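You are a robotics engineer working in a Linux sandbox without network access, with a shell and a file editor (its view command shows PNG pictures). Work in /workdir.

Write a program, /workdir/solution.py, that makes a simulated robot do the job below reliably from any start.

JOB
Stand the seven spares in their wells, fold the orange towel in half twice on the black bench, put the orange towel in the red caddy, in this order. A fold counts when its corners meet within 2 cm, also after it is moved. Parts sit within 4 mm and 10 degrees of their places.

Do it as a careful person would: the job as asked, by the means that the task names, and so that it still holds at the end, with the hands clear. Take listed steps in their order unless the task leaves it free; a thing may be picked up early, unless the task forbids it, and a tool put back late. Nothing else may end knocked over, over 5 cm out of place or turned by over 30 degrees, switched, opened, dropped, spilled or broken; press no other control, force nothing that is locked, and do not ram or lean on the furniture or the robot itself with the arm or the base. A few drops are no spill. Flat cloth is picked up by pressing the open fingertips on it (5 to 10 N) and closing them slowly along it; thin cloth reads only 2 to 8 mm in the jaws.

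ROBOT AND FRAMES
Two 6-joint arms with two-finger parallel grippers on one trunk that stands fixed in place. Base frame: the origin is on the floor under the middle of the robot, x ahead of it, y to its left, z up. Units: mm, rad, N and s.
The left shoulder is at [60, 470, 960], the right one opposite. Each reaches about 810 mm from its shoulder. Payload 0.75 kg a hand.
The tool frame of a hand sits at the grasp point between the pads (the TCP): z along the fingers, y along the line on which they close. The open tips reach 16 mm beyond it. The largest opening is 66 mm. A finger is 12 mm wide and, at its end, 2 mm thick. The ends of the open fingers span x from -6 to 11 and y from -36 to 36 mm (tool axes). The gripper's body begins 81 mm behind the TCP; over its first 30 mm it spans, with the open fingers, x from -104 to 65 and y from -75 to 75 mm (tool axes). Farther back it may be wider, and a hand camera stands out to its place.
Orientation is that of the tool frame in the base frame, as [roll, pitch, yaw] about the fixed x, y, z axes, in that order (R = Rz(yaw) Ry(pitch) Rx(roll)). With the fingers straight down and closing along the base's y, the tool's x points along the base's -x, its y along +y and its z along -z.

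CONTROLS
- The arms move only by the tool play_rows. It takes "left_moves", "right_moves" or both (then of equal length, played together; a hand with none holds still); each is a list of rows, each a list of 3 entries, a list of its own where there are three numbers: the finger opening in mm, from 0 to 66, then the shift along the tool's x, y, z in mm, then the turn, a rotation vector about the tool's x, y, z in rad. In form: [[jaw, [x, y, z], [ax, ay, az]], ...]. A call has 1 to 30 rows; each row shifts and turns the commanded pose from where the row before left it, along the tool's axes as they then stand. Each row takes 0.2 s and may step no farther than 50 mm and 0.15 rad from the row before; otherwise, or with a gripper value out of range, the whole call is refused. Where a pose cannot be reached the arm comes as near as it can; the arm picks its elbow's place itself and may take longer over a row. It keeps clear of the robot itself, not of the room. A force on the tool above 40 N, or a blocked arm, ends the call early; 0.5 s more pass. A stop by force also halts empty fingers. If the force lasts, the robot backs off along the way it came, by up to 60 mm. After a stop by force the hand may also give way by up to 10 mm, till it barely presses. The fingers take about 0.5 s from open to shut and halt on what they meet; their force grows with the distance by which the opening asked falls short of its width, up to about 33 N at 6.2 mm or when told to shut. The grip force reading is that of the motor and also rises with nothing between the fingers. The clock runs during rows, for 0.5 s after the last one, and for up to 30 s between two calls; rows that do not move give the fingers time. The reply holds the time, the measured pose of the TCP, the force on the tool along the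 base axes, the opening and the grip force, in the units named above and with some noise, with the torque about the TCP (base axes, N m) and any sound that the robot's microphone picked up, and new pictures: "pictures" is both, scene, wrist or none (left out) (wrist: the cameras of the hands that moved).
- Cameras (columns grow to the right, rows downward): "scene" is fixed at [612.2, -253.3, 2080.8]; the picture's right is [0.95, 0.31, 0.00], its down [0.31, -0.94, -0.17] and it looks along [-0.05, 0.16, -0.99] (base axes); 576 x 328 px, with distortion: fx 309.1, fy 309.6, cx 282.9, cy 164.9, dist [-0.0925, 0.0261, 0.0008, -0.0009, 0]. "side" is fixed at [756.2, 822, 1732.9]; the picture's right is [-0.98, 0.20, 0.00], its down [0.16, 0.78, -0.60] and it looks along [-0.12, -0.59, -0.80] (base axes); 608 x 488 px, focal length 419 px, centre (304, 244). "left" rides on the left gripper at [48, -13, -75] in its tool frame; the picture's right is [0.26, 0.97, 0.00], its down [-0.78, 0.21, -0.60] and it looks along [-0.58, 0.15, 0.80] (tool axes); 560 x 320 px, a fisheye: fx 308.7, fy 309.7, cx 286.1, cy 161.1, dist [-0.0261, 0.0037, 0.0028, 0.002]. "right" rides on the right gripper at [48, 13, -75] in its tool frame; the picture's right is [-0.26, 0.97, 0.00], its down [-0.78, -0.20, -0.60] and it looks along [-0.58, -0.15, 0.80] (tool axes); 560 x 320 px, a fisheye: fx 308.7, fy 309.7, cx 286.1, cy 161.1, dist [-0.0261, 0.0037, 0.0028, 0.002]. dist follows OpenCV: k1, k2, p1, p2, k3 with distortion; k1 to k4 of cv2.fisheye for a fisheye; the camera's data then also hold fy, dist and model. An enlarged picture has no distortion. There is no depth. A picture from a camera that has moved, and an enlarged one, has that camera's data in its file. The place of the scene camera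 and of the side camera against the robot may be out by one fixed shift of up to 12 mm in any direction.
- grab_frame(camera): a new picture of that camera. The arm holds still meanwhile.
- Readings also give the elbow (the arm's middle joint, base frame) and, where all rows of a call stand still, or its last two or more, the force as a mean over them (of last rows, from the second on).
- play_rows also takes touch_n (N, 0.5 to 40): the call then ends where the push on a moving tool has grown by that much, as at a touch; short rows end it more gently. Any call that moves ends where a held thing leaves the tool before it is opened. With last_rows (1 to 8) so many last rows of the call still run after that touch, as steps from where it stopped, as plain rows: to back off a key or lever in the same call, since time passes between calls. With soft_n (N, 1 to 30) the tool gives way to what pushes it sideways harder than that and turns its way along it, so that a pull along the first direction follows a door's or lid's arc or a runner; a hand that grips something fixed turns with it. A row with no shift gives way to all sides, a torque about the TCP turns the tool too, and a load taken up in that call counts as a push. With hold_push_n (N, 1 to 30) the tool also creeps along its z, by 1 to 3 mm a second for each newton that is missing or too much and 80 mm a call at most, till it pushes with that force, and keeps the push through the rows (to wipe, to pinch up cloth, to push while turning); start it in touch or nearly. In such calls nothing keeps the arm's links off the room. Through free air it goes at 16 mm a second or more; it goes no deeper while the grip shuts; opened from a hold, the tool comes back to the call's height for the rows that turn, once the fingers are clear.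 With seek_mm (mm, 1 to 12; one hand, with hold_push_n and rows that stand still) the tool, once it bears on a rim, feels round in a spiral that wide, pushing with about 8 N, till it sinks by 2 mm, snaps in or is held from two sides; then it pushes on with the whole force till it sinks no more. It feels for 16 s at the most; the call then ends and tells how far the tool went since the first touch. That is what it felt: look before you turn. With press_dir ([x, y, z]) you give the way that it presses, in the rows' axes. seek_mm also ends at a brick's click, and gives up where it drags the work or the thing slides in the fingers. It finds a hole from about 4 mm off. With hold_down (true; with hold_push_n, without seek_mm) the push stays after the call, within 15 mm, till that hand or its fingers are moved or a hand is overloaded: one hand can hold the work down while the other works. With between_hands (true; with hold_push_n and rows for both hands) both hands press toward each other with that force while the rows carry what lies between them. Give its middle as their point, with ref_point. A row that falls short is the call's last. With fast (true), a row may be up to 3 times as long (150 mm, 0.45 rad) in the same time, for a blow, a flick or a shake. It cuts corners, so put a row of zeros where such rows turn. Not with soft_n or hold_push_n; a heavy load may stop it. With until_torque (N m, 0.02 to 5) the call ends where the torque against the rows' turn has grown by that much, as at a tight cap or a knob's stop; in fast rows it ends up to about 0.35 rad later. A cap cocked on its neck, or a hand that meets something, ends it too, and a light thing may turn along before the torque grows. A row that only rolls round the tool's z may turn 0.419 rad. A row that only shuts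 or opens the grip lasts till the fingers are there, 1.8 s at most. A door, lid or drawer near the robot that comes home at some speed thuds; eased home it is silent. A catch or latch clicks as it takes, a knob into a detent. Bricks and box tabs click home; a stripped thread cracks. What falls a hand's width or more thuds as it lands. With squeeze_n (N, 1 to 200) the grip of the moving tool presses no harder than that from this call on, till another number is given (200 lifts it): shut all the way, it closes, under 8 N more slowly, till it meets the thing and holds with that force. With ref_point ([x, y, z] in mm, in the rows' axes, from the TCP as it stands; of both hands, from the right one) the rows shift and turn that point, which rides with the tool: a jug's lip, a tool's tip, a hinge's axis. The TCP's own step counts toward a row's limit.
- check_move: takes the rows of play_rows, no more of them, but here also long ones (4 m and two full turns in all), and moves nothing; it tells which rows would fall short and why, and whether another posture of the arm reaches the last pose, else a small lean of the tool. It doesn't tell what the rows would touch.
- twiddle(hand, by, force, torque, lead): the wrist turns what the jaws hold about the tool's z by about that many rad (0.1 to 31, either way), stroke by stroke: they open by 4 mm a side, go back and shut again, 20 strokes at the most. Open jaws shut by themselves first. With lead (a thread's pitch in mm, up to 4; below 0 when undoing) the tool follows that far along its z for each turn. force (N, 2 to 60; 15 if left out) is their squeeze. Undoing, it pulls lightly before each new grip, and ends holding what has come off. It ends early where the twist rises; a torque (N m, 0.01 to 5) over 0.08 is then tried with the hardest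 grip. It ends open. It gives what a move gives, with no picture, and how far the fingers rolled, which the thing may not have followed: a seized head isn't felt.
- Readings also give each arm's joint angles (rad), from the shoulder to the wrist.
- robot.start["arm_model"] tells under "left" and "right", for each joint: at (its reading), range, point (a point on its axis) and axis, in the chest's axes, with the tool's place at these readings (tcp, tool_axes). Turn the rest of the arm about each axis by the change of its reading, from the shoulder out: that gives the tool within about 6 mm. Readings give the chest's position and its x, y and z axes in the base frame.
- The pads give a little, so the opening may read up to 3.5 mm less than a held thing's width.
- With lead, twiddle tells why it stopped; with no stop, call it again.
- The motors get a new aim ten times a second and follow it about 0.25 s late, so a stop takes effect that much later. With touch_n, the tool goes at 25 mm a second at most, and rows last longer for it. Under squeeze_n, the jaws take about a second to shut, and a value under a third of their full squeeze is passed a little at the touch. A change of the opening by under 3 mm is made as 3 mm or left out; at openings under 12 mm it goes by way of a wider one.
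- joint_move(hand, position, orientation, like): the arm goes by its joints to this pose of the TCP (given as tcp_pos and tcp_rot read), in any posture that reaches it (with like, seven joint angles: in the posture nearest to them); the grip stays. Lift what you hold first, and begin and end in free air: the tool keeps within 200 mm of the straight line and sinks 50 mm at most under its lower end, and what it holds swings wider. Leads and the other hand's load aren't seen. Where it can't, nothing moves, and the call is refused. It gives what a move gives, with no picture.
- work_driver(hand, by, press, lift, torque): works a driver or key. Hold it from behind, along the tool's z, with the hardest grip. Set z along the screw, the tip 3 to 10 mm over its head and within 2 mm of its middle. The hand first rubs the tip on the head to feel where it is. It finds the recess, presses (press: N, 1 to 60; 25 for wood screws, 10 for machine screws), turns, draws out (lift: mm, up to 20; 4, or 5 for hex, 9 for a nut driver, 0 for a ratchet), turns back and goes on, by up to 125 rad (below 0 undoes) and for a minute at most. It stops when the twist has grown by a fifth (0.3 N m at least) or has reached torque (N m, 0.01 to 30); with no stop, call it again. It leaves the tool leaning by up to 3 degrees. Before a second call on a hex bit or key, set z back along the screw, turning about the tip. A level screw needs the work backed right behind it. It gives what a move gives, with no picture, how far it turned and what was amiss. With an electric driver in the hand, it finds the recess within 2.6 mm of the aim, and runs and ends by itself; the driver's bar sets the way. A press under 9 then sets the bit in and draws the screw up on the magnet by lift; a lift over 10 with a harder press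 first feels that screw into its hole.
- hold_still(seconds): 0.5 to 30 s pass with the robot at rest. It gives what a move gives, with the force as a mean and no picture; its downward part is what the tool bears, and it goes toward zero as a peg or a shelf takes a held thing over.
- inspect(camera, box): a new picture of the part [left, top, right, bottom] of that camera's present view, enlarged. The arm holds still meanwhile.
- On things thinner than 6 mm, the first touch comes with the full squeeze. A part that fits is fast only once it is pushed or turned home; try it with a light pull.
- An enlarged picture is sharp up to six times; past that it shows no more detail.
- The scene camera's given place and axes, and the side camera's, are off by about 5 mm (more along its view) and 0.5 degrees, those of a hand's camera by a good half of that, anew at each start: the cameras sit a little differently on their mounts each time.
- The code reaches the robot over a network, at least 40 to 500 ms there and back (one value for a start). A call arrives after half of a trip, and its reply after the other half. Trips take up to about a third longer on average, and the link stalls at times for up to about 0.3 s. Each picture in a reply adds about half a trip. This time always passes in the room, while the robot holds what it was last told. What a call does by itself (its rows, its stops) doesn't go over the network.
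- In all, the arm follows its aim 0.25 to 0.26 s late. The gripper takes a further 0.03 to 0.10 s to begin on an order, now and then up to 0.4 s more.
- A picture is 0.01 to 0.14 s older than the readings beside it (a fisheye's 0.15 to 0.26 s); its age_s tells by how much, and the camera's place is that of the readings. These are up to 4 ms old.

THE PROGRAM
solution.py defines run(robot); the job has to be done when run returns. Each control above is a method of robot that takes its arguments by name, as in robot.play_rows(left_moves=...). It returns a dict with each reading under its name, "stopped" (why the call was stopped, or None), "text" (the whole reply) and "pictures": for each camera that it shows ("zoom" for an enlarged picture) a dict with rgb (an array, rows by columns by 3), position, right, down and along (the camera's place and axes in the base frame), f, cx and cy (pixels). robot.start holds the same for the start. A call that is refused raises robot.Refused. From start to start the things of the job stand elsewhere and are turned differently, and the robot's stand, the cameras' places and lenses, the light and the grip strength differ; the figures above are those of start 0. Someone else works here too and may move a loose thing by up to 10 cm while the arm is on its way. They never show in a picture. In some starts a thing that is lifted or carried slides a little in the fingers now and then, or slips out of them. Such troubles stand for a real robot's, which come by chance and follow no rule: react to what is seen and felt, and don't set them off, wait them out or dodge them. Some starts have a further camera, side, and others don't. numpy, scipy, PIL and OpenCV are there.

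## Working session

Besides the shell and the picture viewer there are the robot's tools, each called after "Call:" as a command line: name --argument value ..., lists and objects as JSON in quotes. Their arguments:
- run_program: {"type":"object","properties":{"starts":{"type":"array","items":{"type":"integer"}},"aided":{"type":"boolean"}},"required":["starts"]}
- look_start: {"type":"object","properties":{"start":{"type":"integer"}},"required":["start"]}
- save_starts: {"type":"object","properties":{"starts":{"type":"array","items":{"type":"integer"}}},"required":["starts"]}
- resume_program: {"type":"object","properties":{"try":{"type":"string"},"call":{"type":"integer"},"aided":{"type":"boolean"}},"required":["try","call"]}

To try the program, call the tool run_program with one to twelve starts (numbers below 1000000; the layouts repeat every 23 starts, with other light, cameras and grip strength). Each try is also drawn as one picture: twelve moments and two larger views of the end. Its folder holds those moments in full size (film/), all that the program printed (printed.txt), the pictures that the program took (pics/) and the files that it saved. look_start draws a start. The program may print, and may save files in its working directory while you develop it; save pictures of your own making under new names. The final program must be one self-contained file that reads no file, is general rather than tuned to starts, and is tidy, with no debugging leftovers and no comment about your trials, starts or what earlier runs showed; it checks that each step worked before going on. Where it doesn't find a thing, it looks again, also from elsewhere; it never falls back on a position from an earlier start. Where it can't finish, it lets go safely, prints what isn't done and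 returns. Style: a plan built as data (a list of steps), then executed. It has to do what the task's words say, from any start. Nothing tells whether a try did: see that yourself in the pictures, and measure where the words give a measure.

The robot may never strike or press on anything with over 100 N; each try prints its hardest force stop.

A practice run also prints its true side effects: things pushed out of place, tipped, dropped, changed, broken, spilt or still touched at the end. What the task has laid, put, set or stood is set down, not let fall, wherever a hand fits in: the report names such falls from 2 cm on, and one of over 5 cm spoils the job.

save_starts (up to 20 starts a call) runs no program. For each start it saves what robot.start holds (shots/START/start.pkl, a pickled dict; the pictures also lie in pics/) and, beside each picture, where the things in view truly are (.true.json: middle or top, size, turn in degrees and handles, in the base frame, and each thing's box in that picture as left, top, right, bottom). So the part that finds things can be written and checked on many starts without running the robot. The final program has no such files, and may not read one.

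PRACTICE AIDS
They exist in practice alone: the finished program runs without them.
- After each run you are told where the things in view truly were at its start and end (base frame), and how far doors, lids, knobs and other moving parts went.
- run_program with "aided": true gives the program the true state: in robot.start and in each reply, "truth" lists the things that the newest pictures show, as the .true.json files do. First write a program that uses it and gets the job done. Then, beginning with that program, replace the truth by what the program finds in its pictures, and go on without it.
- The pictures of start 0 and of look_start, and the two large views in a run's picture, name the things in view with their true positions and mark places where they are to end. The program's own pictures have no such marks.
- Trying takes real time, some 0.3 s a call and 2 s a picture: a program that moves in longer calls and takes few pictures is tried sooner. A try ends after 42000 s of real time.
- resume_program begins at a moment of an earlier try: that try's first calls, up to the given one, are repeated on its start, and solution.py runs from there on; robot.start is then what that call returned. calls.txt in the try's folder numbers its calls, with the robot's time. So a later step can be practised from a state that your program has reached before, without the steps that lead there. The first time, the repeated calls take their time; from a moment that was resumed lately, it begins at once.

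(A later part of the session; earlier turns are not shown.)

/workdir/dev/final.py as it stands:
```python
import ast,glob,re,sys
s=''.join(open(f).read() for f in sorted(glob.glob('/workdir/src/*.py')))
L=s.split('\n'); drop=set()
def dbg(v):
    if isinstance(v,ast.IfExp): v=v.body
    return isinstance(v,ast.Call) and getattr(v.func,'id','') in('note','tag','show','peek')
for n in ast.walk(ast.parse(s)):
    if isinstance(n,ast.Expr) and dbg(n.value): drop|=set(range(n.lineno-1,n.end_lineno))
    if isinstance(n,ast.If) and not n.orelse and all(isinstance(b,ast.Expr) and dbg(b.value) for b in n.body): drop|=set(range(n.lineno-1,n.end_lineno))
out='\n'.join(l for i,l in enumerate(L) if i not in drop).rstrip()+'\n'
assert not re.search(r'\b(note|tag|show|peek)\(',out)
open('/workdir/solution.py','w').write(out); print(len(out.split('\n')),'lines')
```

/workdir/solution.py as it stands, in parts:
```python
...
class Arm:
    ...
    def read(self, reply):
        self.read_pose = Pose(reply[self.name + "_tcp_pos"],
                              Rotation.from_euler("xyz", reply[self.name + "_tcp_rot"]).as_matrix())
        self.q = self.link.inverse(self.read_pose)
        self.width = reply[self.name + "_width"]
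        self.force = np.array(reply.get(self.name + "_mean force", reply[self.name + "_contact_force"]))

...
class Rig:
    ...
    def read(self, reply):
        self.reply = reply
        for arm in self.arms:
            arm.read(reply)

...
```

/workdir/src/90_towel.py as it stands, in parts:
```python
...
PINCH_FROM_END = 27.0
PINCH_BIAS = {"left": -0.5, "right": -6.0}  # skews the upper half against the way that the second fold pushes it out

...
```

```bash
cd /workdir && python3 - <<'E'
import re
p='src/90_towel.py'
s=open(p).read()
s=s.replace('PINCH_BIAS = {"left": -0.5, "right": -6.0}  # skews the upper half against the way that the second fold pushes it out','PINCH_BIAS = {"left": -1.0, "right": -2.5}  # shortens the upper half, which slides forward as it is laid down')
open(p,'w').write(s)
E
python3 dev/final.py && python3 dev/lint.py solution.py full; wc -l solution.py; cat src/95_plan.py; cat src/88_cloth_handling.py
```

```text
2642 lines
unused local flanks eye
long lines []
2641 solution.py
# ---------------------------------------------------------------- the plan

TRIES = 10
Step = collections.namedtuple("Step", "what action arguments", defaults=[()])

PLAN = [
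    Step("find the red caddy", find_caddy),
    Step("find the bench and the towel", find_bench),
    Step("calibrate the arms by the caddy", calibrate_arms),
    *[Step(f"stand the {name} in its well", seat_spare, (name,)) for name in SPARES],
    Step("check that all spares stand in their wells", check_seats),
    Step("fold the towel in half along its length", fold_along),
    Step("fold the towel in half across", fold_across),
    Step("square the towel's corners", square_corners, (10, 10, 11)),
    Step("put the towel in the caddy", stow_towel),
    Step("square the towel's corners in the caddy", square_corners, (14.7, 14.7)),
    Step("check that the spares still stand in their wells", check_spares_stayed),
]


def free_hands(work):
    """Puts down what is held, opens the hands and lifts them clear."""
    holding = [arm for arm in work.arms if arm.least_width]
    if holding and work.held:
        lay_aside(work)
    elif holding:
        lower_towel(work, holding)
    work.held = None
    for arm in work.arms:
        if arm.jaw < arm.width + 3:
            work.rig.grip([arm], min(max(arm.width + 2 * FINGER_GAP, 30), OPEN), 2)
    for arm in work.arms:
        rise(work, arm)


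def carry_out(work, step):
    """Does a step; after a mishap, frees the hands and tries it again."""
    for work.attempt in range(TRIES):
        try:
            if work.attempt:
                free_hands(work)
            return step.action(work, *step.arguments)
        except (Mishap, work.rig.robot.Refused) as mishap:
            note("MISHAP", step.what, mishap)
            print(f"While trying to {step.what}: {mishap}")
    raise Unfinished(f"it went wrong {TRIES} times")


def run(robot):
    work = Workplace(robot)
    for index, step in enumerate(PLAN):
        try:
            carry_out(work, step)
        except Unfinished as reason:
            with contextlib.suppress(Unfinished, Mishap, robot.Refused):
                free_hands(work)
                work.rig.park(*work.rig.arms)
            print(f"Stopped: {reason}. Not done: {'; '.join(step.what for step in PLAN[index:])}.")
            return
    print("The job is done.")


# ---------------------------------------------------------------- handling cloth

TIP = FINGER_SECTIONS[0, 0]
LEAST_CLOTH, MOST_CLOTH = 1.2, 9.5  # the openings between which the jaws hold one pinch of cloth
PINCH_JAW, PINCH_PUSH, SLIDE_PUSH = 50.0, 9.0, 4.0
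SCOOP_ROLL, CLAMP_ROLL, CARRY_ROLL = 0.95, 0.8, 0.1
GRIP_DEPTH, GRIP_INSET = 30.0, 38.0  # how far from a folded towel's end and from its open side the fingertips clamp it


def tips_at(point, facing, roll=0.0, pitch=0.0, aside=0.0):
    """The tool pose with the fingertips at a point, swung to the left of facing by roll and along it by pitch."""
    R = turn(facing * roll) @ hand_axes(heading(facing), facing * pitch)
    return Pose(point - R @ [0, aside, TIP] + UP * 5 * abs(math.sin(pitch)), R)


def first_in_reach(arm, routes):
    """The first of these lists of poses that the arm takes with ease, or else the easiest."""
    routes = list(routes)
    eases = [min(arm.ease(*route), 0.05) for route in routes]
    note("reach", arm.name, int(np.argmax(eases)), max(eases)) if max(eases) < 0.05 else None
    if max(eases) < -0.05:
        raise Mishap(f"the towel is out of the {arm.name} arm's reach")
    return routes[int(np.argmax(eases))]


def rolled(arm, point, facing, roll):
    """The pose with the fingertips at a point that comes as near to this roll as the arm allows."""
    changes = sorted(np.arange(-1, 1, 0.04), key=abs)
    return first_in_reach(arm, ([tips_at(point, facing, roll + change)] for change in changes))[0]


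def end_borders(corners, inward):
    """The two sides at an end of the towel and that end itself, each as a line with the cloth to its left."""
    (near, far), across = corners, unit(corners[1] - corners[0])
    lines = [(near + 100 * inward, near + 8 * inward), (far + 8 * inward, far + 100 * inward),
             (near + 8 * across, far - 8 * across)]
    return [line[::int(np.sign(np.cross(across, inward)[2]))] for line in lines]


def find_end(view, corners, inward, thickness, reach):
    """An end of the towel in a picture: its near and its far corner, given about where they are."""
    edges = [cloth_side(view, *line, thickness, reach) for line in end_borders(corners, inward)]
    if None in edges:
        raise Mishap("the towel isn't where it was seen")
    found = np.array([crossing(edge, edges[2]) for edge in edges[:2]])
    tag(what="end", corners=found)
    note("end", view.source[0], found[:, :2].ravel(), (found - corners)[:, :2].ravel())
    return found


def end_viewpoint(work, arm, corners, inward):
    """The pose from which the hand's camera sees an end of the towel best: unhidden, from close by and not from one side."""
    lens, middle, things, boxes = work.rig.lens(arm), corners.mean(axis=0), obstacles(work), hand_boxes(arm.jaw)
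    lens.hidden = finger_shade(lens, arm.mount, arm.jaw, 6)
    border = np.array([np.linspace(*line, 8) for line in end_borders(corners, inward)])

    def merit(pose):
        lens.pose = pose * arm.mount
        away = lens.pose.p - middle
        if arm.ease(pose) < -0.05 or abs(arm.polar(pose)[5]) > 2.2 or clearance(work, arm, pose, boxes, things) < 24:
            return -np.inf
        gaps = np.arccos(np.max(unit(border - lens.pose.p) @ unit(things - lens.pose.p).T, axis=2)) * length(away)
        seen = np.mean(in_sight(lens, lens.pixels(border), 20) & (gaps > 7), axis=1)
        return (min(arm.ease(pose), 0.05) * 10 + 2 * min(seen.min(), 0.75) + 0.3 * seen.mean() - length(away) / 800
                - 0.5 * abs(np.cross(inward, away)[2]) / away[2] + work.dither(0.04))

    return max((aimed(arm, middle + height * UP - back * way, middle + ahead * way)
                for way in map(level, heading(inward) + np.arange(20) * math.pi / 10)
                for height in (240, 300) for back in range(20, 300, 50) for ahead in (0, 60, 120)), key=merit)


def sight_end(work, arm, corners, inward, thickness):
    """Looks with the hand's camera where exactly an end of the towel is."""
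    rig, arm.jaw = work.rig, OPEN
    rig.park(*[other for other in rig.arms if other is not arm])
    rig.swing(arm, end_viewpoint(work, arm, corners, inward), rest=2)
    return find_end(rig.look(arm), corners, inward, thickness, 16)


def free_pitches(work, point, facing):
    """The pitches at which a hand can press on the cloth at this point and stay clear of the spares."""
    things, boxes = obstacles(work), hand_boxes(OPEN)
    return [0.0, *itertools.takewhile(lambda pitch: box_gap(boxes, tips_at(point, facing, 0, pitch).inverse()(things)) > 0,
                                      np.arange(0.05, 1, 0.05))]


def press_cloth(rig, goals, jaw, push):
    """Presses the fingertips on the cloth at these poses, coming from just above them."""
    for arm in goals:
        arm.jaw = jaw
    above = {arm: goal.shifted(UP * 18) for arm, goal in goals.items()}
    rig.lines({arm: [pose] for arm, pose in above.items()}, rest=2)
    rig.settle(above, 1.5, 2)
    rig.lines({arm: [arm.goal.shifted(-UP * 16)] for arm in goals}, 40.0, touching=True)
    rig.play({arm: [None] * 8 for arm in goals}, hold_push_n=push, squeeze_n=200)
    note("pressed", [(goal.inverse() * arm.pose).p for arm, goal in goals.items()])


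def slide_cloth(work, strokes):
    """Slides the flat cloth under the fingertips; each arm's stroke is a point, the way that the hand faces and a shift."""
    rig = work.rig
    routes = {arm: first_in_reach(arm, ([tips_at(point + part * shift, facing, 0, pitch) for part in (0, 1)]
                                        for pitch in free_pitches(work, point, facing)))
              for arm, (point, facing, shift) in strokes.items()}
    rig.follow({arm: arm.swing_to(arm.raised(route[0], 150)) for arm, route in routes.items()})
    press_cloth(rig, {arm: route[0] for arm, route in routes.items()}, 16.0, SLIDE_PUSH)
    rig.lines({arm: [arm.goal.shifted(route[1].p - route[0].p)] for arm, route in routes.items()}, 40.0, rest=2, touching=True,
              hold_push_n=SLIDE_PUSH)
    note("slid", [(route[1].inverse() * arm.pose).p for arm, route in routes.items()])
    rig.lines({arm: [arm.pose.shifted(UP * 20), arm.raised(arm.pose, 150)] for arm in routes})


def pinch(work, goals):
    """Presses the open fingertips on the flat cloth at these poses and closes them slowly along it, till each hand holds it."""
    rig, arms = work.rig, list(goals)
    rig.follow({arm: arm.swing_to(arm.raised(goals[arm], 150)) for arm in arms})
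    for jaw in (PINCH_JAW, PINCH_JAW + 8, OPEN):
        press_cloth(rig, {arm: goals[arm] for arm in arms}, jaw, PINCH_PUSH)
        jaws = [*np.arange(jaw, 0, -4), 0, 0, 0]
        rig.play({arm: [None] * len(jaws) for arm in arms}, jaws, hold_push_n=PINCH_PUSH)
        rig.grip(arms, 0.0)
        note("pinched", [((goals[arm].inverse() * arm.pose).p, arm.width) for arm in arms])
        rig.lines({arm: [goals[arm].shifted(UP * 20)] for arm in arms}, 50.0)
        arms = [arm for arm in arms if arm.width < LEAST_CLOTH]
        if not arms:
            break
    check_cloth(*goals)


def check_cloth(*arms):
    for arm in arms:
        if arm.width < LEAST_CLOTH:
            raise Mishap(f"the {arm.name} hand has no hold of the towel")
        arm.least_width = LEAST_CLOTH


def scoop(work, arm, near, far, inward):
    """Slips a finger under the rounded fold at an end of the towel, slides it along that end and clamps all layers.

    Returns the way from the near corner to the fingertips.
    """
    rig, facing, arm.jaw = work.rig, work.towel.across, OPEN
    side, grip = np.sign(np.cross(facing, inward)[2]), near + GRIP_INSET * unit(far - near)
    stops = [far - 7 * facing + depth * inward + height * UP for depth, height in ((-15, 150), (-15, 14), (-15, 3), (18, 0))]
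    stops.append(grip + (GRIP_DEPTH - 4) * inward)
    high, low, down, entered, under, clamp = first_in_reach(arm, (
        [tips_at(stop, facing, side * SCOOP_ROLL, pitch, -side * (OPEN / 2 + 1)) for stop in stops]
        + [tips_at(grip + GRIP_DEPTH * inward + 12 * UP, facing, side * CLAMP_ROLL, pitch, -side * 3)]
        for pitch in sorted(np.arange(-0.48, 0.5, 0.04), key=abs)))
    rig.swing(arm, high)
    rig.line(arm, low)
    rig.line(arm, arm.goal.nudged(down.minus(arm.pose)), 40.0, touching=True)
    rig.press(arm, 2, 6)
    note("scoop down", arm.pose.p - down.p)
    rig.line(arm, arm.goal.shifted(at_height(entered.p - arm.pose.p, 0)), 50.0, touching=True, **arm.bearing_down(2))
    note("entered", arm.pose.p - entered.p)
    rig.lines({arm: [under.shifted(UP * 3 - 14 * facing - 12 * inward), under.shifted(UP * 3)]}, 60.0, touching=True)
    note("scoop in", arm.pose.p - under.p)
    border = cloth_side(rig.look(arm), *(near + 34 * inward, near + 6 * inward)[::int(side)], 2 * CLOTH, 14)
    dragged = min((border[1] - near) @ facing, 3) if border else 0
    note("dragged", dragged)
    start, parts = arm.goal, np.minimum(np.arange(1, 11) / 8, 1)
    rig.play({arm: [arm.command(start.toward(clamp, min(1.1 * part, 1))) for part in parts]}, list(OPEN * (1 - parts)),
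             squeeze_n=200)
    note("clamped", arm.pose.p - clamp.p, arm.width)
    peek(work, arm)
    check_cloth(arm)
    return at_height(arm.pose(TIP * UP) - near - dragged * facing, 0)


def nudge_end(work, arm, edge, inward, depth):
    """Pushes the towel's edge in by this much with the flat side of the shut fingers."""
    rig, arm.jaw = work.rig, 0.0
    high, low, pushed = first_in_reach(arm, (
        [tips_at(edge + ahead * inward + height * UP, inward, 0, pitch) for ahead, height in ((-20, 130), (-20, 5), (depth, 5))]
        for pitch in np.arange(0.1, 0.8, 0.04)))
    rig.swing(arm, high)
    rig.line(arm, low, 80.0)
    rig.line(arm, arm.goal.nudged(pushed.minus(arm.pose)), 25.0, rest=2, touching=True)
    note("squared", depth, arm.pose.p - pushed.p)
    peek(work, arm)
    rig.lines({arm: [low, high]})
```

```bash
cd /workdir && grep -n "def flanks" -A22 solution.py; cat dev/final.py; cat dev/tw.py
```

```text
531:    def flanks(self, eye):
532-        lines, away = [], max(length(eye[:2]), 1e-6)
533-        for low, high, r0, r1, _, _ in self.bands:
534-            cosine = (r0 + (r1 - r0) * (eye[2] - low) / (high - low)) / away
535-            if abs(cosine) < 0.9:
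536-                for side in (-1, 1):
537-                    out = level(heading(eye) + side * math.acos(cosine))
538-                    lines.append(line_edge(out * r0 + UP * low, out * r1 + UP * high, 3.0 * length(eye) / away))
539-        return lines
540-
541-
542-class Carton(Shape):
543-    """A box-shaped spare of one colour."""
544-
545-    round = False
546-
547-    def __init__(self, grip_height, sides, height, colour):
548-        self.half, self.height, self.grip_height = np.array(sides) / 2, height, grip_height
549-        self.radius = length(self.half)
550-        foot = np.column_stack([CORNER_SIGNS * self.half, np.zeros(4)])
551-        top = foot + UP * height
552-        self.creases = joined([line_edge(a, b, 3.0) for i in range(4)
553-                               for a, b in ((foot[i - 1], foot[i]), (top[i - 1], top[i]), (foot[i], top[i]))])
--
568:    def flanks(self, eye):
569-        return []
570-
571-
572-SPARES = {
573-    "grease pot": Turned(43, (1, 37, 20, 20, "grey", None), (37, 46.8, 21, 21, "blue", "blue")),
574-    "descaler bottle": Turned(48, (1, 23, 17, 17, "grey", None), (23, 49, 17, 17, "green", None),
575-                              (49, 55.5, 17, 17, "grey", None), (55.5, 70, 17, 9, "pale", None),
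576-                              (70, 82.8, 10.3, 10.3, "green", "green")),
577-    "thermostat carton": Carton(48, (26, 44), 70, "yellow"),
578-    "drain valve": Turned(42, (1, 26, 14, 14, "yellow", None), (26, 38, 14.8, 14.8, "yellow", "yellow"),
579-                          (38, 47.5, 3, 3, "yellow", None), (47.5, 53.5, 15, 15, "red", None),
580-                          (53.5, 56, 15, 13.1, "red", "red"), clearness=0.75),
581-    "anode rod": Turned(54, (1, 83.2, 11, 11, "grey", "pale"), (83.2, 95.5, 3, 3, "grey", "pale"), clearness=0.85),
582-    "sealant stick": Turned(46, (1, 52, 13, 13, "red", None), (52, 71, 12.5, 12.5, "grey", "grey")),
583-    "lamp carton": Carton(42, (22, 22), 55, "blue"),
584-}
585-
586-
587-# ---------------------------------------------------------------- spotting the spares in pictures
588-
589-HUES = {"blue": (208, 48), "green": (150, 45), "red": (0, 26), "yellow": (48, 24)}  # middle and reach, degrees
590-TOWEL_LIGHT = np.array([1.0, 0.55, 0.25], np.float32)  # the tint of what the towel throws onto upright faces
import ast,glob,re,sys
s=''.join(open(f).read() for f in sorted(glob.glob('/workdir/src/*.py')))
L=s.split('\n'); drop=set()
def dbg(v):
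    if isinstance(v,ast.IfExp): v=v.body
    return isinstance(v,ast.Call) and getattr(v.func,'id','') in('note','tag','show','peek')
for n in ast.walk(ast.parse(s)):
    if isinstance(n,ast.Expr) and dbg(n.value): drop|=set(range(n.lineno-1,n.end_lineno))
    if isinstance(n,ast.If) and not n.orelse and all(isinstance(b,ast.Expr) and dbg(b.value) for b in n.body): drop|=set(range(n.lineno-1,n.end_lineno))
out='\n'.join(l for i,l in enumerate(L) if i not in drop).rstrip()+'\n'
assert not re.search(r'\b(note|tag|show|peek)\(',out)
open('/workdir/solution.py','w').write(out); print(len(out.split('\n')),'lines')
"""towel statistics: tw.py first_run [last_run]"""
import glob,re,sys,numpy as np
np.set_printoptions(precision=0,suppress=True,linewidth=200)
def parse(f):
    R={}; step=None
    for l in open(f):
        if ' STEP ' in l: step=next((k for k,p in (('f1','along its'),('f2','across'),('s2','corners in the'),('s1','corners'),('st','put the towel'),('end','still stand')) if p in l),None)
        if step and ' TRUE ' in l: R[step]=np.array(re.findall(r'-?\d+',l.split('TRUE')[1].split('))')[0]),float).reshape(4,3)
        if 'pinched' in l: R.setdefault('w',re.findall(r'\] ([\d.]+)\)',l))
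        if 'stagger' in l: R.setdefault('sg',[]).append(round(max(map(float,l.split()[-2:]))))
        if '] dragged' in l and '}' not in l: R.setdefault('dr',[]).append(round(float(l.split()[-1])))
        if 'squared' in l: R['n']=R.get('n',0)+1
    return R
def gap(c): return max(np.linalg.norm((a-b)[:2]) for a in c for b in c)
if __name__=='__main__':
  lo=int(sys.argv[1]); hi=int(sys.argv[2]) if sys.argv[2:] else 999; G=[]
  for f in sorted(glob.glob('/workdir/runs/*/notes.txt')):
    n=f.split('/')[3]
    if not lo<=int(n[:3])<=hi: continue
    R=parse(f)
    if 's2' not in R: continue
    G.append(gap(R['s2']))
    if G[-1]>=float(sys.argv[3] if sys.argv[3:] else 0):
        f1=R.get('f1'); rel=lambda k:' '.join('%d,%d'%tuple((R[k][i]-R[k][1])[:2]) for i in (0,3,2)) if k in R else ''
        print(n[1:].replace('_start','/'),','.join(R.get('w',[])),'f1 %d,%d %d,%d'%(*(f1[0]-f1[1])[:2],*(f1[3]-f1[2])[:2]) if f1 is not None else '','| f2',rel('f2'),'| s1',rel('s1'),'| end',rel('s2'),'=%d'%round(G[-1]),R['sg'],R.get('dr'))
  print(len(G),np.percentile(G,[25,50,75,90]),np.sort(G)[-8:])
```

Call:
run_program --starts '[249,250,251,252,253,254,255,256,257,258,259,260]'

```text
start 249: the program ran to its end; ended at 1027 s after 614 calls; force stops 0; side effects: none; picture: runs/083_start249/film.png
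truly, at the start (base frame, mm): grease pot middle [622.0, 350.0, 754.0], turned 98.0 degrees; small descaler bottle middle [346.0, 362.0, 772.0], turned 58.0 degrees; yellow thermostat carton middle [492.0, 305.0, 765.0], turned -144.0 degrees; drain valve middle [408.0, 294.0, 758.0], turned -60.0 degrees; anode rod middle [404.0, 416.0, 779.0], turned -100.0 degrees; sealant stick middle [730.0, 275.0, 766.0], turned 158.0 degrees; blue lamp carton middle [509.0, 367.0, 758.0], turned -144.0 degrees; orange towel middle [454.0, 7.0, 735.0], its own corners [[295.0, -169.0, 733.0], [544.0, -209.0, 735.0], [607.0, 184.0, 733.0], [366.0, 223.0, 733.0]], 97% lying open; black bench top [608.0, -71.0, 730.0], turned -95.0 degrees; red caddy top [441.0, -454.0, 734.0], turned -95.0 degrees; red caddy middle [444.0, -418.0, 745.0], turned -95.0 degrees
truly, at the end (base frame, mm): grease pot middle [591.0, -319.0, 758.0], turned 33.0 degrees; small descaler bottle middle [537.0, -314.0, 776.0], turned -23.0 degrees; yellow thermostat carton middle [491.0, -310.0, 769.0], turned 85.0 degrees; drain valve middle [443.0, -307.0, 762.0], turned -137.0 degrees; anode rod middle [400.0, -303.0, 783.0], turned -178.0 degrees; sealant stick middle [357.0, -299.0, 770.0], turned 82.0 degrees; blue lamp carton middle [313.0, -297.0, 762.0], turned 85.0 degrees; orange towel middle [439.0, -460.0, 746.0], its own corners [[352.0, -399.0, 742.0], [350.0, -402.0, 737.0], [351.0, -398.0, 754.0], [334.0, -401.0, 743.0]], 27% lying open; black bench top [608.0, -71.0, 730.0], turned -95.0 degrees; red caddy top [441.0, -454.0, 734.0], turned -95.0 degrees
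The job is done.

start 250: the program ran to its end; ended at 914 s after 636 calls; force stops 0; side effects: none; picture: runs/083_start250/film.png
truly, at the start (base frame, mm): grease pot middle [466.0, 427.0, 764.0], turned 89.0 degrees; small descaler bottle middle [300.0, 301.0, 782.0], turned -124.0 degrees; yellow thermostat carton middle [675.0, 263.0, 775.0], turned 85.0 degrees; drain valve middle [367.0, 259.0, 768.0], turned -80.0 degrees; anode rod middle [346.0, 382.0, 788.0], turned -103.0 degrees; sealant stick middle [263.0, 476.0, 776.0], turned -113.0 degrees; blue lamp carton middle [653.0, 347.0, 767.0], turned 88.0 degrees; orange towel middle [405.0, 42.0, 744.0], its own corners [[284.0, -161.0, 743.0], [536.0, -152.0, 745.0], [521.0, 245.0, 743.0], [277.0, 237.0, 743.0]], 97% lying open; black bench top [533.0, -14.0, 740.0], turned -92.0 degrees; red caddy top [384.0, -405.0, 744.0], turned -92.0 degrees; red caddy middle [385.0, -369.0, 755.0], turned -92.0 degrees
truly, at the end (base frame, mm): grease pot middle [528.0, -262.0, 768.0], turned -2.0 degrees; small descaler bottle middle [475.0, -261.0, 786.0], turned 173.0 degrees; yellow thermostat carton middle [428.0, -259.0, 779.0], turned -92.0 degrees; drain valve middle [380.0, -258.0, 772.0], turned -123.0 degrees; anode rod middle [336.0, -255.0, 792.0], turned 166.0 degrees; sealant stick middle [293.0, -254.0, 780.0], turned 152.0 degrees; blue lamp carton middle [248.0, -254.0, 771.0], turned -1.0 degrees; orange towel middle [381.0, -406.0, 755.0], its own corners [[284.0, -355.0, 752.0], [285.0, -355.0, 747.0], [289.0, -352.0, 764.0], [276.0, -354.0, 760.0]], 27% lying open; black bench top [533.0, -14.0, 740.0], turned -92.0 degrees; red caddy top [384.0, -405.0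, 744.0], turned -92.0 degrees; red caddy middle [385.0, -369.0, 755.0], turned -92.0 degrees
The job is done.

start 251: the program ran to its end; ended at 1316 s after 726 calls; force stops 0; side effects: none; picture: runs/083_start251/film.png
truly, at the start (base frame, mm): grease pot middle [641.0, 234.0, 759.0], turned -48.0 degrees; small descaler bottle middle [489.0, 536.0, 777.0], turned -30.0 degrees; yellow thermostat carton middle [543.0, 296.0, 770.0], turned 7.0 degrees; drain valve middle [385.0, 339.0, 763.0], turned -57.0 degrees; anode rod middle [285.0, 313.0, 783.0], turned -120.0 degrees; sealant stick middle [595.0, 364.0, 771.0], turned -87.0 degrees; blue lamp carton middle [345.0, 259.0, 762.0], turned 118.0 degrees; orange towel middle [420.0, 41.0, 739.0], its own corners [[296.0, -161.0, 738.0], [548.0, -155.0, 740.0], [538.0, 243.0, 738.0], [295.0, 238.0, 738.0]], 97% lying open; black bench top [568.0, -6.0, 735.0], turned -93.0 degrees; red caddy top [414.0, -395.0, 739.0], turned -93.0 degrees; red caddy middle [416.0, -359.0, 750.0], turned -93.0 degrees
truly, at the end (base frame, mm): grease pot middle [560.0, -256.0, 763.0], turned -124.0 degrees; small descaler bottle middle [507.0, -252.0, 781.0], turned -139.0 degrees; yellow thermostat carton middle [459.0, -249.0, 774.0], turned -93.0 degrees; drain valve middle [413.0, -248.0, 767.0], turned -114.0 degrees; anode rod middle [368.0, -246.0, 787.0], turned -138.0 degrees; sealant stick middle [325.0, -243.0, 775.0], turned -155.0 degrees; blue lamp carton middle [280.0, -242.0, 766.0], turned 87.0 degrees; orange towel middle [412.0, -398.0, 750.0], its own corners [[314.0, -341.0, 747.0], [315.0, -342.0, 741.0], [322.0, -345.0, 760.0], [313.0, -341.0, 754.0]], 27%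 lying open; black bench top [568.0, -6.0, 735.0], turned -93.0 degrees; red caddy top [414.0, -395.0, 739.0], turned -93.0 degrees; red caddy middle [416.0, -359.0, 750.0], turned -93.0 degrees
While trying to stand the thermostat carton in its well: the thermostat carton slid in the fingers
While trying to stand the thermostat carton in its well: the thermostat carton slid in the fingers
While trying to stand the thermostat carton in its well: the arm did not follow
While trying to stand the thermostat carton in its well: the arm did not follow
While trying to stand the thermostat carton in its well: the arm did not follow
While trying to stand the thermostat carton in its well: the arm did not follow
The job is done.

start 252: the program ran to its end; ended at 946 s after 632 calls; force stops 0; side effects: none; picture: runs/083_start252/film.png
truly, at the start (base frame, mm): grease pot middle [652.0, 312.0, 754.0], turned -127.0 degrees; small descaler bottle middle [695.0, 390.0, 772.0], turned 124.0 degrees; yellow thermostat carton middle [451.0, 407.0, 765.0], turned -94.0 degrees; drain valve middle [582.0, 460.0, 759.0], turned 62.0 degrees; anode rod middle [539.0, 402.0, 779.0], turned -84.0 degrees; sealant stick middle [496.0, 313.0, 766.0], turned 121.0 degrees; blue lamp carton middle [417.0, 506.0, 758.0], turned -98.0 degrees; orange towel middle [464.0, 3.0, 735.0], its own corners [[330.0, -192.0, 733.0], [583.0, -199.0, 736.0], [593.0, 199.0, 733.0], [349.0, 206.0, 733.0]], 97% lying open; black bench top [649.0, -23.0, 730.0], turned -89.0 degrees; red caddy top [520.0, -421.0, 734.0], turned -89.0 degrees; red caddy middle [520.0, -385.0, 745.0], turned -89.0 degrees
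truly, at the end (base frame, mm): grease pot middle [657.0, -271.0, 758.0], turned 177.0 degrees; small descaler bottle middle [602.0, -272.0, 776.0], turned 35.0 degrees; yellow thermostat carton middle [557.0, -274.0, 769.0], turned -89.0 degrees; drain valve middle [510.0, -273.0, 762.0], turned 3.0 degrees; anode rod middle [465.0, -274.0, 783.0], turned -127.0 degrees; sealant stick middle [422.0, -276.0, 770.0], turned 64.0 degrees; blue lamp carton middle [378.0, -276.0, 762.0], turned -178.0 degrees; orange towel middle [523.0, -415.0, 746.0], its own corners [[420.0, -375.0, 743.0], [420.0, -374.0, 737.0], [422.0, -379.0, 755.0], [416.0, -376.0, 750.0]], 26% lying open; black bench top [649.0, -23.0, 730.0], turned -89.0 degrees; red caddy top [520.0, -421.0, 734.0], turned -89.0 degrees
The job is done.

start 253: the program ran to its end; ended at 1206 s after 643 calls; force stops 0; side effects: none; picture: runs/083_start253/film.png
truly, at the start (base frame, mm): grease pot middle [616.0, 390.0, 757.0], turned 169.0 degrees; small descaler bottle middle [665.0, 169.0, 775.0], turned -12.0 degrees; yellow thermostat carton middle [484.0, 342.0, 768.0], turned 51.0 degrees; drain valve middle [375.0, 391.0, 761.0], turned 23.0 degrees; anode rod middle [540.0, 325.0, 781.0], turned -77.0 degrees; sealant stick middle [389.0, 493.0, 769.0], turned 89.0 degrees; blue lamp carton middle [492.0, 274.0, 760.0], turned 52.0 degrees; orange towel middle [505.0, 7.0, 737.0], its own corners [[385.0, -198.0, 736.0], [638.0, -187.0, 738.0], [619.0, 211.0, 736.0], [375.0, 200.0, 736.0]], 97% lying open; black bench top [664.0, -25.0, 733.0], turned -92.0 degrees; red caddy top [513.0, -415.0, 737.0], turned -92.0 degrees; red caddy middle [515.0, -379.0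, 748.0], turned -92.0 degrees
truly, at the end (base frame, mm): grease pot middle [659.0, -274.0, 761.0], turned 92.0 degrees; small descaler bottle middle [605.0, -272.0, 779.0], turned -90.0 degrees; yellow thermostat carton middle [558.0, -270.0, 772.0], turned 86.0 degrees; drain valve middle [511.0, -267.0, 765.0], turned -77.0 degrees; anode rod middle [466.0, -265.0, 785.0], turned -152.0 degrees; sealant stick middle [423.0, -263.0, 773.0], turned -2.0 degrees; blue lamp carton middle [378.0, -263.0, 764.0], turned -1.0 degrees; orange towel middle [513.0, -410.0, 749.0], its own corners [[416.0, -361.0, 745.0], [417.0, -362.0, 740.0], [419.0, -355.0, 758.0], [408.0, -360.0, 752.0]], 28% lying open; black bench top [664.0, -25.0, 733.0], turned -92.0 degrees; red caddy top [513.0, -415.0, 737.0], turned -92.0 degrees
The job is done.

start 254: the program ran to its end; ended at 971 s after 627 calls; force stops 0; side effects: none; picture: runs/083_start254/film.png
truly, at the start (base frame, mm): grease pot middle [610.0, 338.0, 769.0], turned 177.0 degrees; small descaler bottle middle [305.0, 315.0, 787.0], turned -118.0 degrees; yellow thermostat carton middle [424.0, 337.0, 780.0], turned -13.0 degrees; drain valve middle [415.0, 518.0, 773.0], turned 112.0 degrees; anode rod middle [431.0, 416.0, 794.0], turned -47.0 degrees; sealant stick middle [583.0, 497.0, 781.0], turned -133.0 degrees; blue lamp carton middle [466.0, 515.0, 773.0], turned 95.0 degrees; orange towel middle [422.0, 80.0, 750.0], its own corners [[326.0, -136.0, 748.0], [576.0, -98.0, 750.0], [514.0, 295.0, 748.0], [272.0, 259.0, 748.0]], 97% lying open; black bench top [631.0, 43.0, 745.0], turned -85.0 degrees; red caddy top [530.0, -363.0, 749.0], turned -85.0 degrees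; red caddy middle [527.0, -327.0, 760.0], turned -85.0 degrees
truly, at the end (base frame, mm): grease pot middle [657.0, -204.0, 773.0], turned 106.0 degrees; small descaler bottle middle [604.0, -209.0, 791.0], turned -172.0 degrees; yellow thermostat carton middle [556.0, -212.0, 784.0], turned -85.0 degrees; drain valve middle [510.0, -216.0, 777.0], turned -24.0 degrees; anode rod middle [466.0, -221.0, 798.0], turned -101.0 degrees; sealant stick middle [422.0, -225.0, 785.0], turned 127.0 degrees; blue lamp carton middle [379.0, -229.0, 777.0], turned 5.0 degrees; orange towel middle [523.0, -355.0, 762.0], its own corners [[426.0, -318.0, 758.0], [422.0, -319.0, 752.0], [429.0, -318.0, 790.0], [420.0, -323.0, 762.0]], 26% lying open; black bench top [631.0, 43.0, 745.0], turned -85.0 degrees; red caddy top [531.0, -363.0, 749.0], turned -85.0 degrees
The job is done.

start 255: the program ran to its end; ended at 937 s after 598 calls; force stops 0; side effects: none; picture: runs/083_start255/film.png
truly, at the start (base frame, mm): grease pot middle [649.0, 457.0, 763.0], turned 80.0 degrees; small descaler bottle middle [382.0, 475.0, 781.0], turned -34.0 degrees; yellow thermostat carton middle [567.0, 262.0, 774.0], turned 150.0 degrees; drain valve middle [553.0, 511.0, 767.0], turned 113.0 degrees; anode rod middle [487.0, 321.0, 787.0], turned -52.0 degrees; sealant stick middle [404.0, 341.0, 775.0], turned 81.0 degrees; blue lamp carton middle [269.0, 275.0, 766.0], turned -91.0 degrees; orange towel middle [452.0, 12.0, 743.0], its own corners [[325.0, -189.0, 742.0], [578.0, -186.0, 744.0], [573.0, 212.0, 742.0], [329.0, 210.0, 742.0]], 98% lying open; black bench top [579.0, -23.0, 739.0], turned -91.0 degrees; red caddy top [434.0, -415.0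, 743.0], turned -91.0 degrees; red caddy middle [435.0, -379.0, 754.0], turned -91.0 degrees
truly, at the end (base frame, mm): grease pot middle [577.0, -271.0, 767.0], turned -26.0 degrees; small descaler bottle middle [522.0, -270.0, 785.0], turned -108.0 degrees; yellow thermostat carton middle [475.0, -269.0, 778.0], turned 89.0 degrees; drain valve middle [429.0, -267.0, 771.0], turned -10.0 degrees; anode rod middle [385.0, -267.0, 791.0], turned -101.0 degrees; sealant stick middle [341.0, -265.0, 779.0], turned 6.0 degrees; blue lamp carton middle [297.0, -264.0, 770.0], turned -90.0 degrees; orange towel middle [430.0, -417.0, 754.0], its own corners [[331.0, -366.0, 751.0], [332.0, -367.0, 746.0], [337.0, -364.0, 763.0], [327.0, -364.0, 758.0]], 27% lying open; black bench top [579.0, -23.0, 739.0], turned -91.0 degrees; red caddy top [434.0, -415.0, 743.0], turned -91.0 degrees; red caddy middle [435.0, -379.0, 754.0], turned -91.0 degrees
The job is done.

start 256: the program ran to its end; ended at 898 s after 596 calls; force stops 0; side effects: none; picture: runs/083_start256/film.png
truly, at the start (base frame, mm): grease pot middle [379.0, 482.0, 770.0], turned -90.0 degrees; small descaler bottle middle [553.0, 282.0, 788.0], turned -37.0 degrees; yellow thermostat carton middle [680.0, 249.0, 781.0], turned -58.0 degrees; drain valve middle [676.0, 334.0, 774.0], turned 17.0 degrees; anode rod middle [475.0, 347.0, 794.0], turned -121.0 degrees; sealant stick middle [421.0, 428.0, 782.0], turned -96.0 degrees; blue lamp carton middle [394.0, 297.0, 773.0], turned 23.0 degrees; orange towel middle [459.0, 49.0, 750.0], its own corners [[358.0, -165.0, 749.0], [608.0, -132.0, 751.0], [555.0, 262.0, 749.0], [313.0, 231.0, 749.0]], 97% lying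 open; black bench top [593.0, -2.0, 746.0], turned -92.0 degrees; red caddy top [445.0, -394.0, 750.0], turned -92.0 degrees; red caddy middle [446.0, -358.0, 761.0], turned -92.0 degrees
truly, at the end (base frame, mm): grease pot middle [589.0, -250.0, 774.0], turned -168.0 degrees; small descaler bottle middle [536.0, -249.0, 792.0], turned -81.0 degrees; yellow thermostat carton middle [487.0, -248.0, 785.0], turned -91.0 degrees; drain valve middle [441.0, -245.0, 778.0], turned -62.0 degrees; anode rod middle [397.0, -246.0, 798.0], turned 176.0 degrees; sealant stick middle [354.0, -244.0, 786.0], turned 150.0 degrees; blue lamp carton middle [309.0, -241.0, 777.0], turned -2.0 degrees; orange towel middle [442.0, -396.0, 761.0], its own corners [[343.0, -345.0, 758.0], [345.0, -345.0, 752.0], [350.0, -341.0, 769.0], [338.0, -342.0, 764.0]], 27% lying open; black bench top [593.0, -2.0, 746.0], turned -92.0 degrees; red caddy top [445.0, -394.0, 750.0], turned -92.0 degrees
The job is done.

start 257: the program ran to its end; ended at 806 s after 604 calls; force stops 0; side effects: none; picture: runs/083_start257/film.png
truly, at the start (base frame, mm): grease pot middle [520.0, 324.0, 768.0], turned 46.0 degrees; small descaler bottle middle [389.0, 492.0, 786.0], turned 40.0 degrees; yellow thermostat carton middle [491.0, 441.0, 779.0], turned 123.0 degrees; drain valve middle [394.0, 573.0, 773.0], turned 87.0 degrees; anode rod middle [375.0, 393.0, 793.0], turned -94.0 degrees; sealant stick middle [802.0, 421.0, 780.0], turned -34.0 degrees; blue lamp carton middle [672.0, 435.0, 772.0], turned 19.0 degrees; orange towel middle [549.0, 50.0, 749.0], its own corners [[439.0, -160.0, 747.0], [691.0, -138.0, 750.0], [654.0, 259.0, 747.0], [411.0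, 237.0, 747.0]], 97% lying open; black bench top [688.0, 28.0, 744.0], turned -89.0 degrees; red caddy top [559.0, -370.0, 748.0], turned -89.0 degrees; red caddy middle [559.0, -334.0, 759.0], turned -89.0 degrees
truly, at the end (base frame, mm): grease pot middle [696.0, -222.0, 772.0], turned -42.0 degrees; small descaler bottle middle [642.0, -222.0, 790.0], turned -20.0 degrees; yellow thermostat carton middle [596.0, -223.0, 783.0], turned 91.0 degrees; drain valve middle [549.0, -223.0, 776.0], turned 16.0 degrees; anode rod middle [504.0, -224.0, 797.0], turned -135.0 degrees; sealant stick middle [802.0, 421.0, 780.0], turned -34.0 degrees; blue lamp carton middle [471.0, 2.0, 777.0], turned -57.0 degrees; orange towel middle [549.0, 50.0, 749.0], its own corners [[439.0, -160.0, 747.0], [691.0, -138.0, 750.0], [654.0, 259.0, 747.0], [411.0, 237.0, 747.0]], 97% lying open; black bench top [688.0, 28.0, 744.0], turned -89.0 degrees; red caddy top [560.0, -370.0, 748.0], turned -89.0 degrees
While trying to stand the drain valve in its well: the left hand lost its hold
While trying to stand the sealant stick in its well: no hand can get at the sealant stick
While trying to stand the sealant stick in its well: no hand can get at the sealant stick
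While trying to stand the sealant stick in its well: the sealant stick was not found
While trying to stand the sealant stick in its well: no hand can get at the sealant stick
While trying to stand the sealant stick in its well: no hand can get at the sealant stick
While trying to stand the sealant stick in its well: the sealant stick was not found
While trying to stand the sealant stick in its well: no hand can get at the sealant stick
While trying to stand the sealant stick in its well: no hand can get at the sealant stick
While trying to stand the sealant stick in its well: the sealant stick was not found
While trying to stand the sealant stick in its well: no hand can get at the sealant stick
Stopped: it went wrong 10 times. Not done: stand the sealant stick in its well; stand the lamp carton in its well; check that all spares stand in their wells; fold the towel in half along its length; fold the towel in half across; square the towel's corners; put the towel in the caddy; square the towel's corners in the caddy; check that the spares still stand in their wells.

start 258: the program ran to its end; ended at 951 s after 627 calls; force stops 0; side effects: none; picture: runs/083_start258/film.png
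truly, at the start (base frame, mm): grease pot middle [325.0, 302.0, 771.0], turned -62.0 degrees; small descaler bottle middle [519.0, 427.0, 789.0], turned -102.0 degrees; yellow thermostat carton middle [279.0, 387.0, 782.0], turned 71.0 degrees; drain valve middle [569.0, 349.0, 775.0], turned -110.0 degrees; anode rod middle [440.0, 438.0, 796.0], turned -76.0 degrees; sealant stick middle [526.0, 491.0, 783.0], turned 84.0 degrees; blue lamp carton middle [648.0, 123.0, 775.0], turned -68.0 degrees; orange towel middle [436.0, 16.0, 752.0], its own corners [[312.0, -186.0, 750.0], [564.0, -180.0, 752.0], [554.0, 217.0, 750.0], [310.0, 213.0, 750.0]], 97% lying open; black bench top [534.0, -29.0, 747.0], turned -94.0 degrees; red caddy top [372.0, -415.0, 751.0], turned -94.0 degrees; red caddy middle [375.0, -379.0, 762.0], turned -94.0 degrees
truly, at the end (base frame, mm): grease pot middle [522.0, -277.0, 775.0], turned -157.0 degrees; small descaler bottle middle [469.0, -274.0, 793.0], turned 133.0 degrees; yellow thermostat carton middle [422.0, -270.0, 786.0], turned -94.0 degrees; drain valve middle [374.0, -268.0, 779.0], turned 141.0 degrees; anode rod middle [329.0, -265.0, 800.0], turned -172.0 degrees; sealant stick middle [287.0, -261.0, 787.0], turned 4.0 degrees; blue lamp carton middle [242.0, -258.0, 779.0], turned 178.0 degrees; orange towel middle [370.0, -409.0, 763.0], its own corners [[272.0, -349.0, 760.0], [274.0, -350.0, 754.0], [281.0, -355.0, 772.0], [268.0, -355.0, 767.0]], 27% lying open; black bench top [534.0, -29.0, 747.0], turned -94.0 degrees; red caddy top [372.0, -415.0, 751.0], turned -94.0 degrees; red caddy middle [375.0, -379.0, 762.0], turned -94.0 degrees
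The job is done.

start 259: the program crashed; ended at 283 s after 193 calls; force stops 0; side effects: kit thermostat is still touched; picture: runs/083_start259/film.png
truly, at the start (base frame, mm): grease pot middle [499.0, 285.0, 757.0], turned 77.0 degrees; small descaler bottle middle [423.0, 320.0, 775.0], turned -180.0 degrees; yellow thermostat carton middle [712.0, 208.0, 768.0], turned -84.0 degrees; drain valve middle [441.0, 455.0, 761.0], turned -147.0 degrees; anode rod middle [312.0, 341.0, 781.0], turned -107.0 degrees; sealant stick middle [575.0, 544.0, 769.0], turned 19.0 degrees; blue lamp carton middle [388.0, 443.0, 760.0], turned 57.0 degrees; orange towel middle [418.0, 7.0, 738.0], its own corners [[288.0, -191.0, 736.0], [541.0, -193.0, 738.0], [543.0, 205.0, 736.0], [299.0, 208.0, 736.0]], 97% lying open; black bench top [586.0, -19.0, 733.0], turned -94.0 degrees; red caddy top [425.0, -405.0, 737.0], turned -94.0 degrees; red caddy middle [428.0, -369.0, 748.0], turned -94.0 degrees
truly, at the end (base frame, mm): grease pot middle [574.0, -268.0, 761.0], turned -30.0 degrees; small descaler bottle middle [520.0, -264.0, 779.0], turned 93.0 degrees; yellow thermostat carton middle [384.0, 8.0, 801.0], turned 178.0 degrees; drain valve middle [441.0, 455.0, 761.0], turned -147.0 degrees; anode rod middle [312.0, 341.0, 781.0], turned -107.0 degrees; sealant stick middle [575.0, 544.0, 769.0], turned 19.0 degrees; blue lamp carton middle [388.0, 443.0, 760.0], turned 57.0 degrees; orange towel middle [418.0, 7.0, 738.0], its own corners [[288.0, -191.0, 736.0], [541.0, -193.0, 738.0], [543.0, 205.0, 736.0], [299.0, 208.0, 736.0]], 97% lying open; black bench top [586.0, -19.0, 733.0], turned -94.0 degrees; red caddy top [425.0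, -405.0, 737.0], turned -94.0 degrees; red caddy middle [428.0, -369.0, 748.0], turned -94.0 degrees
Traceback (most recent call last):
  File "solution.py", line 2634, in run
    carry_out(work, step)
    ~~~~~~~~~^^^^^^^^^^^^
  File "solution.py", line 2624, in carry_out
    return step.action(work, *step.arguments)
           ~~~~~~~~~~~^^^^^^^^^^^^^^^^^^^^^^^
  File "solution.py", line 2185, in seat_spare
    set_down(work, hop.goal)
    ~~~~~~~~^^^^^^^^^^^^^^^^
  File "solution.py", line 2093, in set_down
    carry_over(work, place, 30)
    ~~~~~~~~~~^^^^^^^^^^^^^^^^^
  File "solution.py", line 2056, in carry_over
    return check_load(work, place)
  File "solution.py", line 2046, in check_load
    check_hold(work, view)
    ~~~~~~~~~~^^^^^^^^^^^^
  File "solution.py", line 1980, in check_hold
    fits += [slid(slide, tilt) for slide in (0, 7) for tilt in np.arange(-1.5, 1.6, 0.15)]
             ~~~~^^^^^^^^^^^^^
  File "solution.py", line 1976, in slid
    return fit_spare(whole, shape, anchor, freedom)
  File "solution.py", line 690, in fit_spare
    score -= 0.7 * max(Fit(view, shape.edges, pose, loose(1.5, 1.5), [1.6 * finest, finest]).score for pose in beyond)
                   ~~~^^^^^^^^^^^^^^^^^^^^^^^^^^^^^^^^^^^^^^^^^^^^^^^^^^^^^^^^^^^^^^^^^^^^^^^^^^^^^^^^^^^^^^^^^^^^^^^^
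  File "solution.py", line 690, in <genexpr>
    score -= 0.7 * max(Fit(view, shape.edges, pose, loose(1.5, 1.5), [1.6 * finest, finest]).score for pose in beyond)
                       ~~~^^^^^^^^^^^^^^^^^^^^^^^^^^^^^^^^^^^^^^^^^^^^^^^^^^^^^^^^^^^^^^^^^^
  File "solution.py", line 288, in __init__
    probe = EdgeProbe(view, pose(points), tangents @ pose.R.T, reach)
  File "solution.py", line 252, in __init__
    strips = [sample(tones(view), grid + along[:, None] * s) for s in (-1.5, 0.0, 1.5)]
              ~~~~~~^^^^^^^^^^^^^^^^^^^^^^^^^^^^^^^^^^^^^^^^
  File "solution.py", line 186, in sample
    return cv2.remap(image, pixels[..., 0], pixels[..., 1], cv2.INTER_LINEAR, borderMode=cv2.BORDER_REPLICATE)
           ~~~~~~~~~^^^^^^^^^^^^^^^^^^^^^^^^^^^^^^^^^^^^^^^^^^^^^^^^^^^^^^^^^^^^^^^^^^^^^^^^^^^^^^^^^^^^^^^^^^
cv2.error: OpenCV(4.12.0) /io/opencv/modules/imgproc/src/imgwarp.cpp:1703: error: (-215:Assertion failed) !_map1.empty() in function 'remap'

start 260: the program ran to its end; ended at 964 s after 633 calls; force stops 0; side effects: none; picture: runs/083_start260/film.png
truly, at the start (base frame, mm): grease pot middle [394.0, 276.0, 767.0], turned 18.0 degrees; small descaler bottle middle [441.0, 398.0, 785.0], turned 7.0 degrees; yellow thermostat carton middle [599.0, 276.0, 778.0], turned -148.0 degrees; drain valve middle [595.0, 352.0, 771.0], turned -19.0 degrees; anode rod middle [381.0, 449.0, 791.0], turned -53.0 degrees; sealant stick middle [328.0, 491.0, 779.0], turned 149.0 degrees; blue lamp carton middle [569.0, 402.0, 770.0], turned 153.0 degrees; orange towel middle [449.0, 17.0, 748.0], its own corners [[331.0, -188.0, 746.0], [583.0, -176.0, 748.0], [562.0, 222.0, 746.0], [318.0, 210.0, 746.0]], 97% lying open; black bench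 top [574.0, -6.0, 743.0], turned -92.0 degrees; red caddy top [428.0, -398.0, 747.0], turned -92.0 degrees; red caddy middle [429.0, -362.0, 758.0], turned -92.0 degrees
truly, at the end (base frame, mm): grease pot middle [571.0, -255.0, 771.0], turned -42.0 degrees; small descaler bottle middle [518.0, -253.0, 789.0], turned -86.0 degrees; yellow thermostat carton middle [471.0, -252.0, 782.0], turned 88.0 degrees; drain valve middle [424.0, -250.0, 775.0], turned -70.0 degrees; anode rod middle [379.0, -248.0, 795.0], turned -144.0 degrees; sealant stick middle [336.0, -247.0, 783.0], turned 56.0 degrees; blue lamp carton middle [290.0, -245.0, 774.0], turned 88.0 degrees; orange towel middle [426.0, -400.0, 759.0], its own corners [[330.0, -344.0, 756.0], [329.0, -346.0, 750.0], [334.0, -342.0, 767.0], [326.0, -343.0, 762.0]], 27% lying open; black bench top [574.0, -6.0, 743.0], turned -92.0 degrees; red caddy top [428.0, -398.0, 747.0], turned -92.0 degrees; red caddy middle [429.0, -362.0, 758.0], turned -92.0 degrees
The job is done.
```

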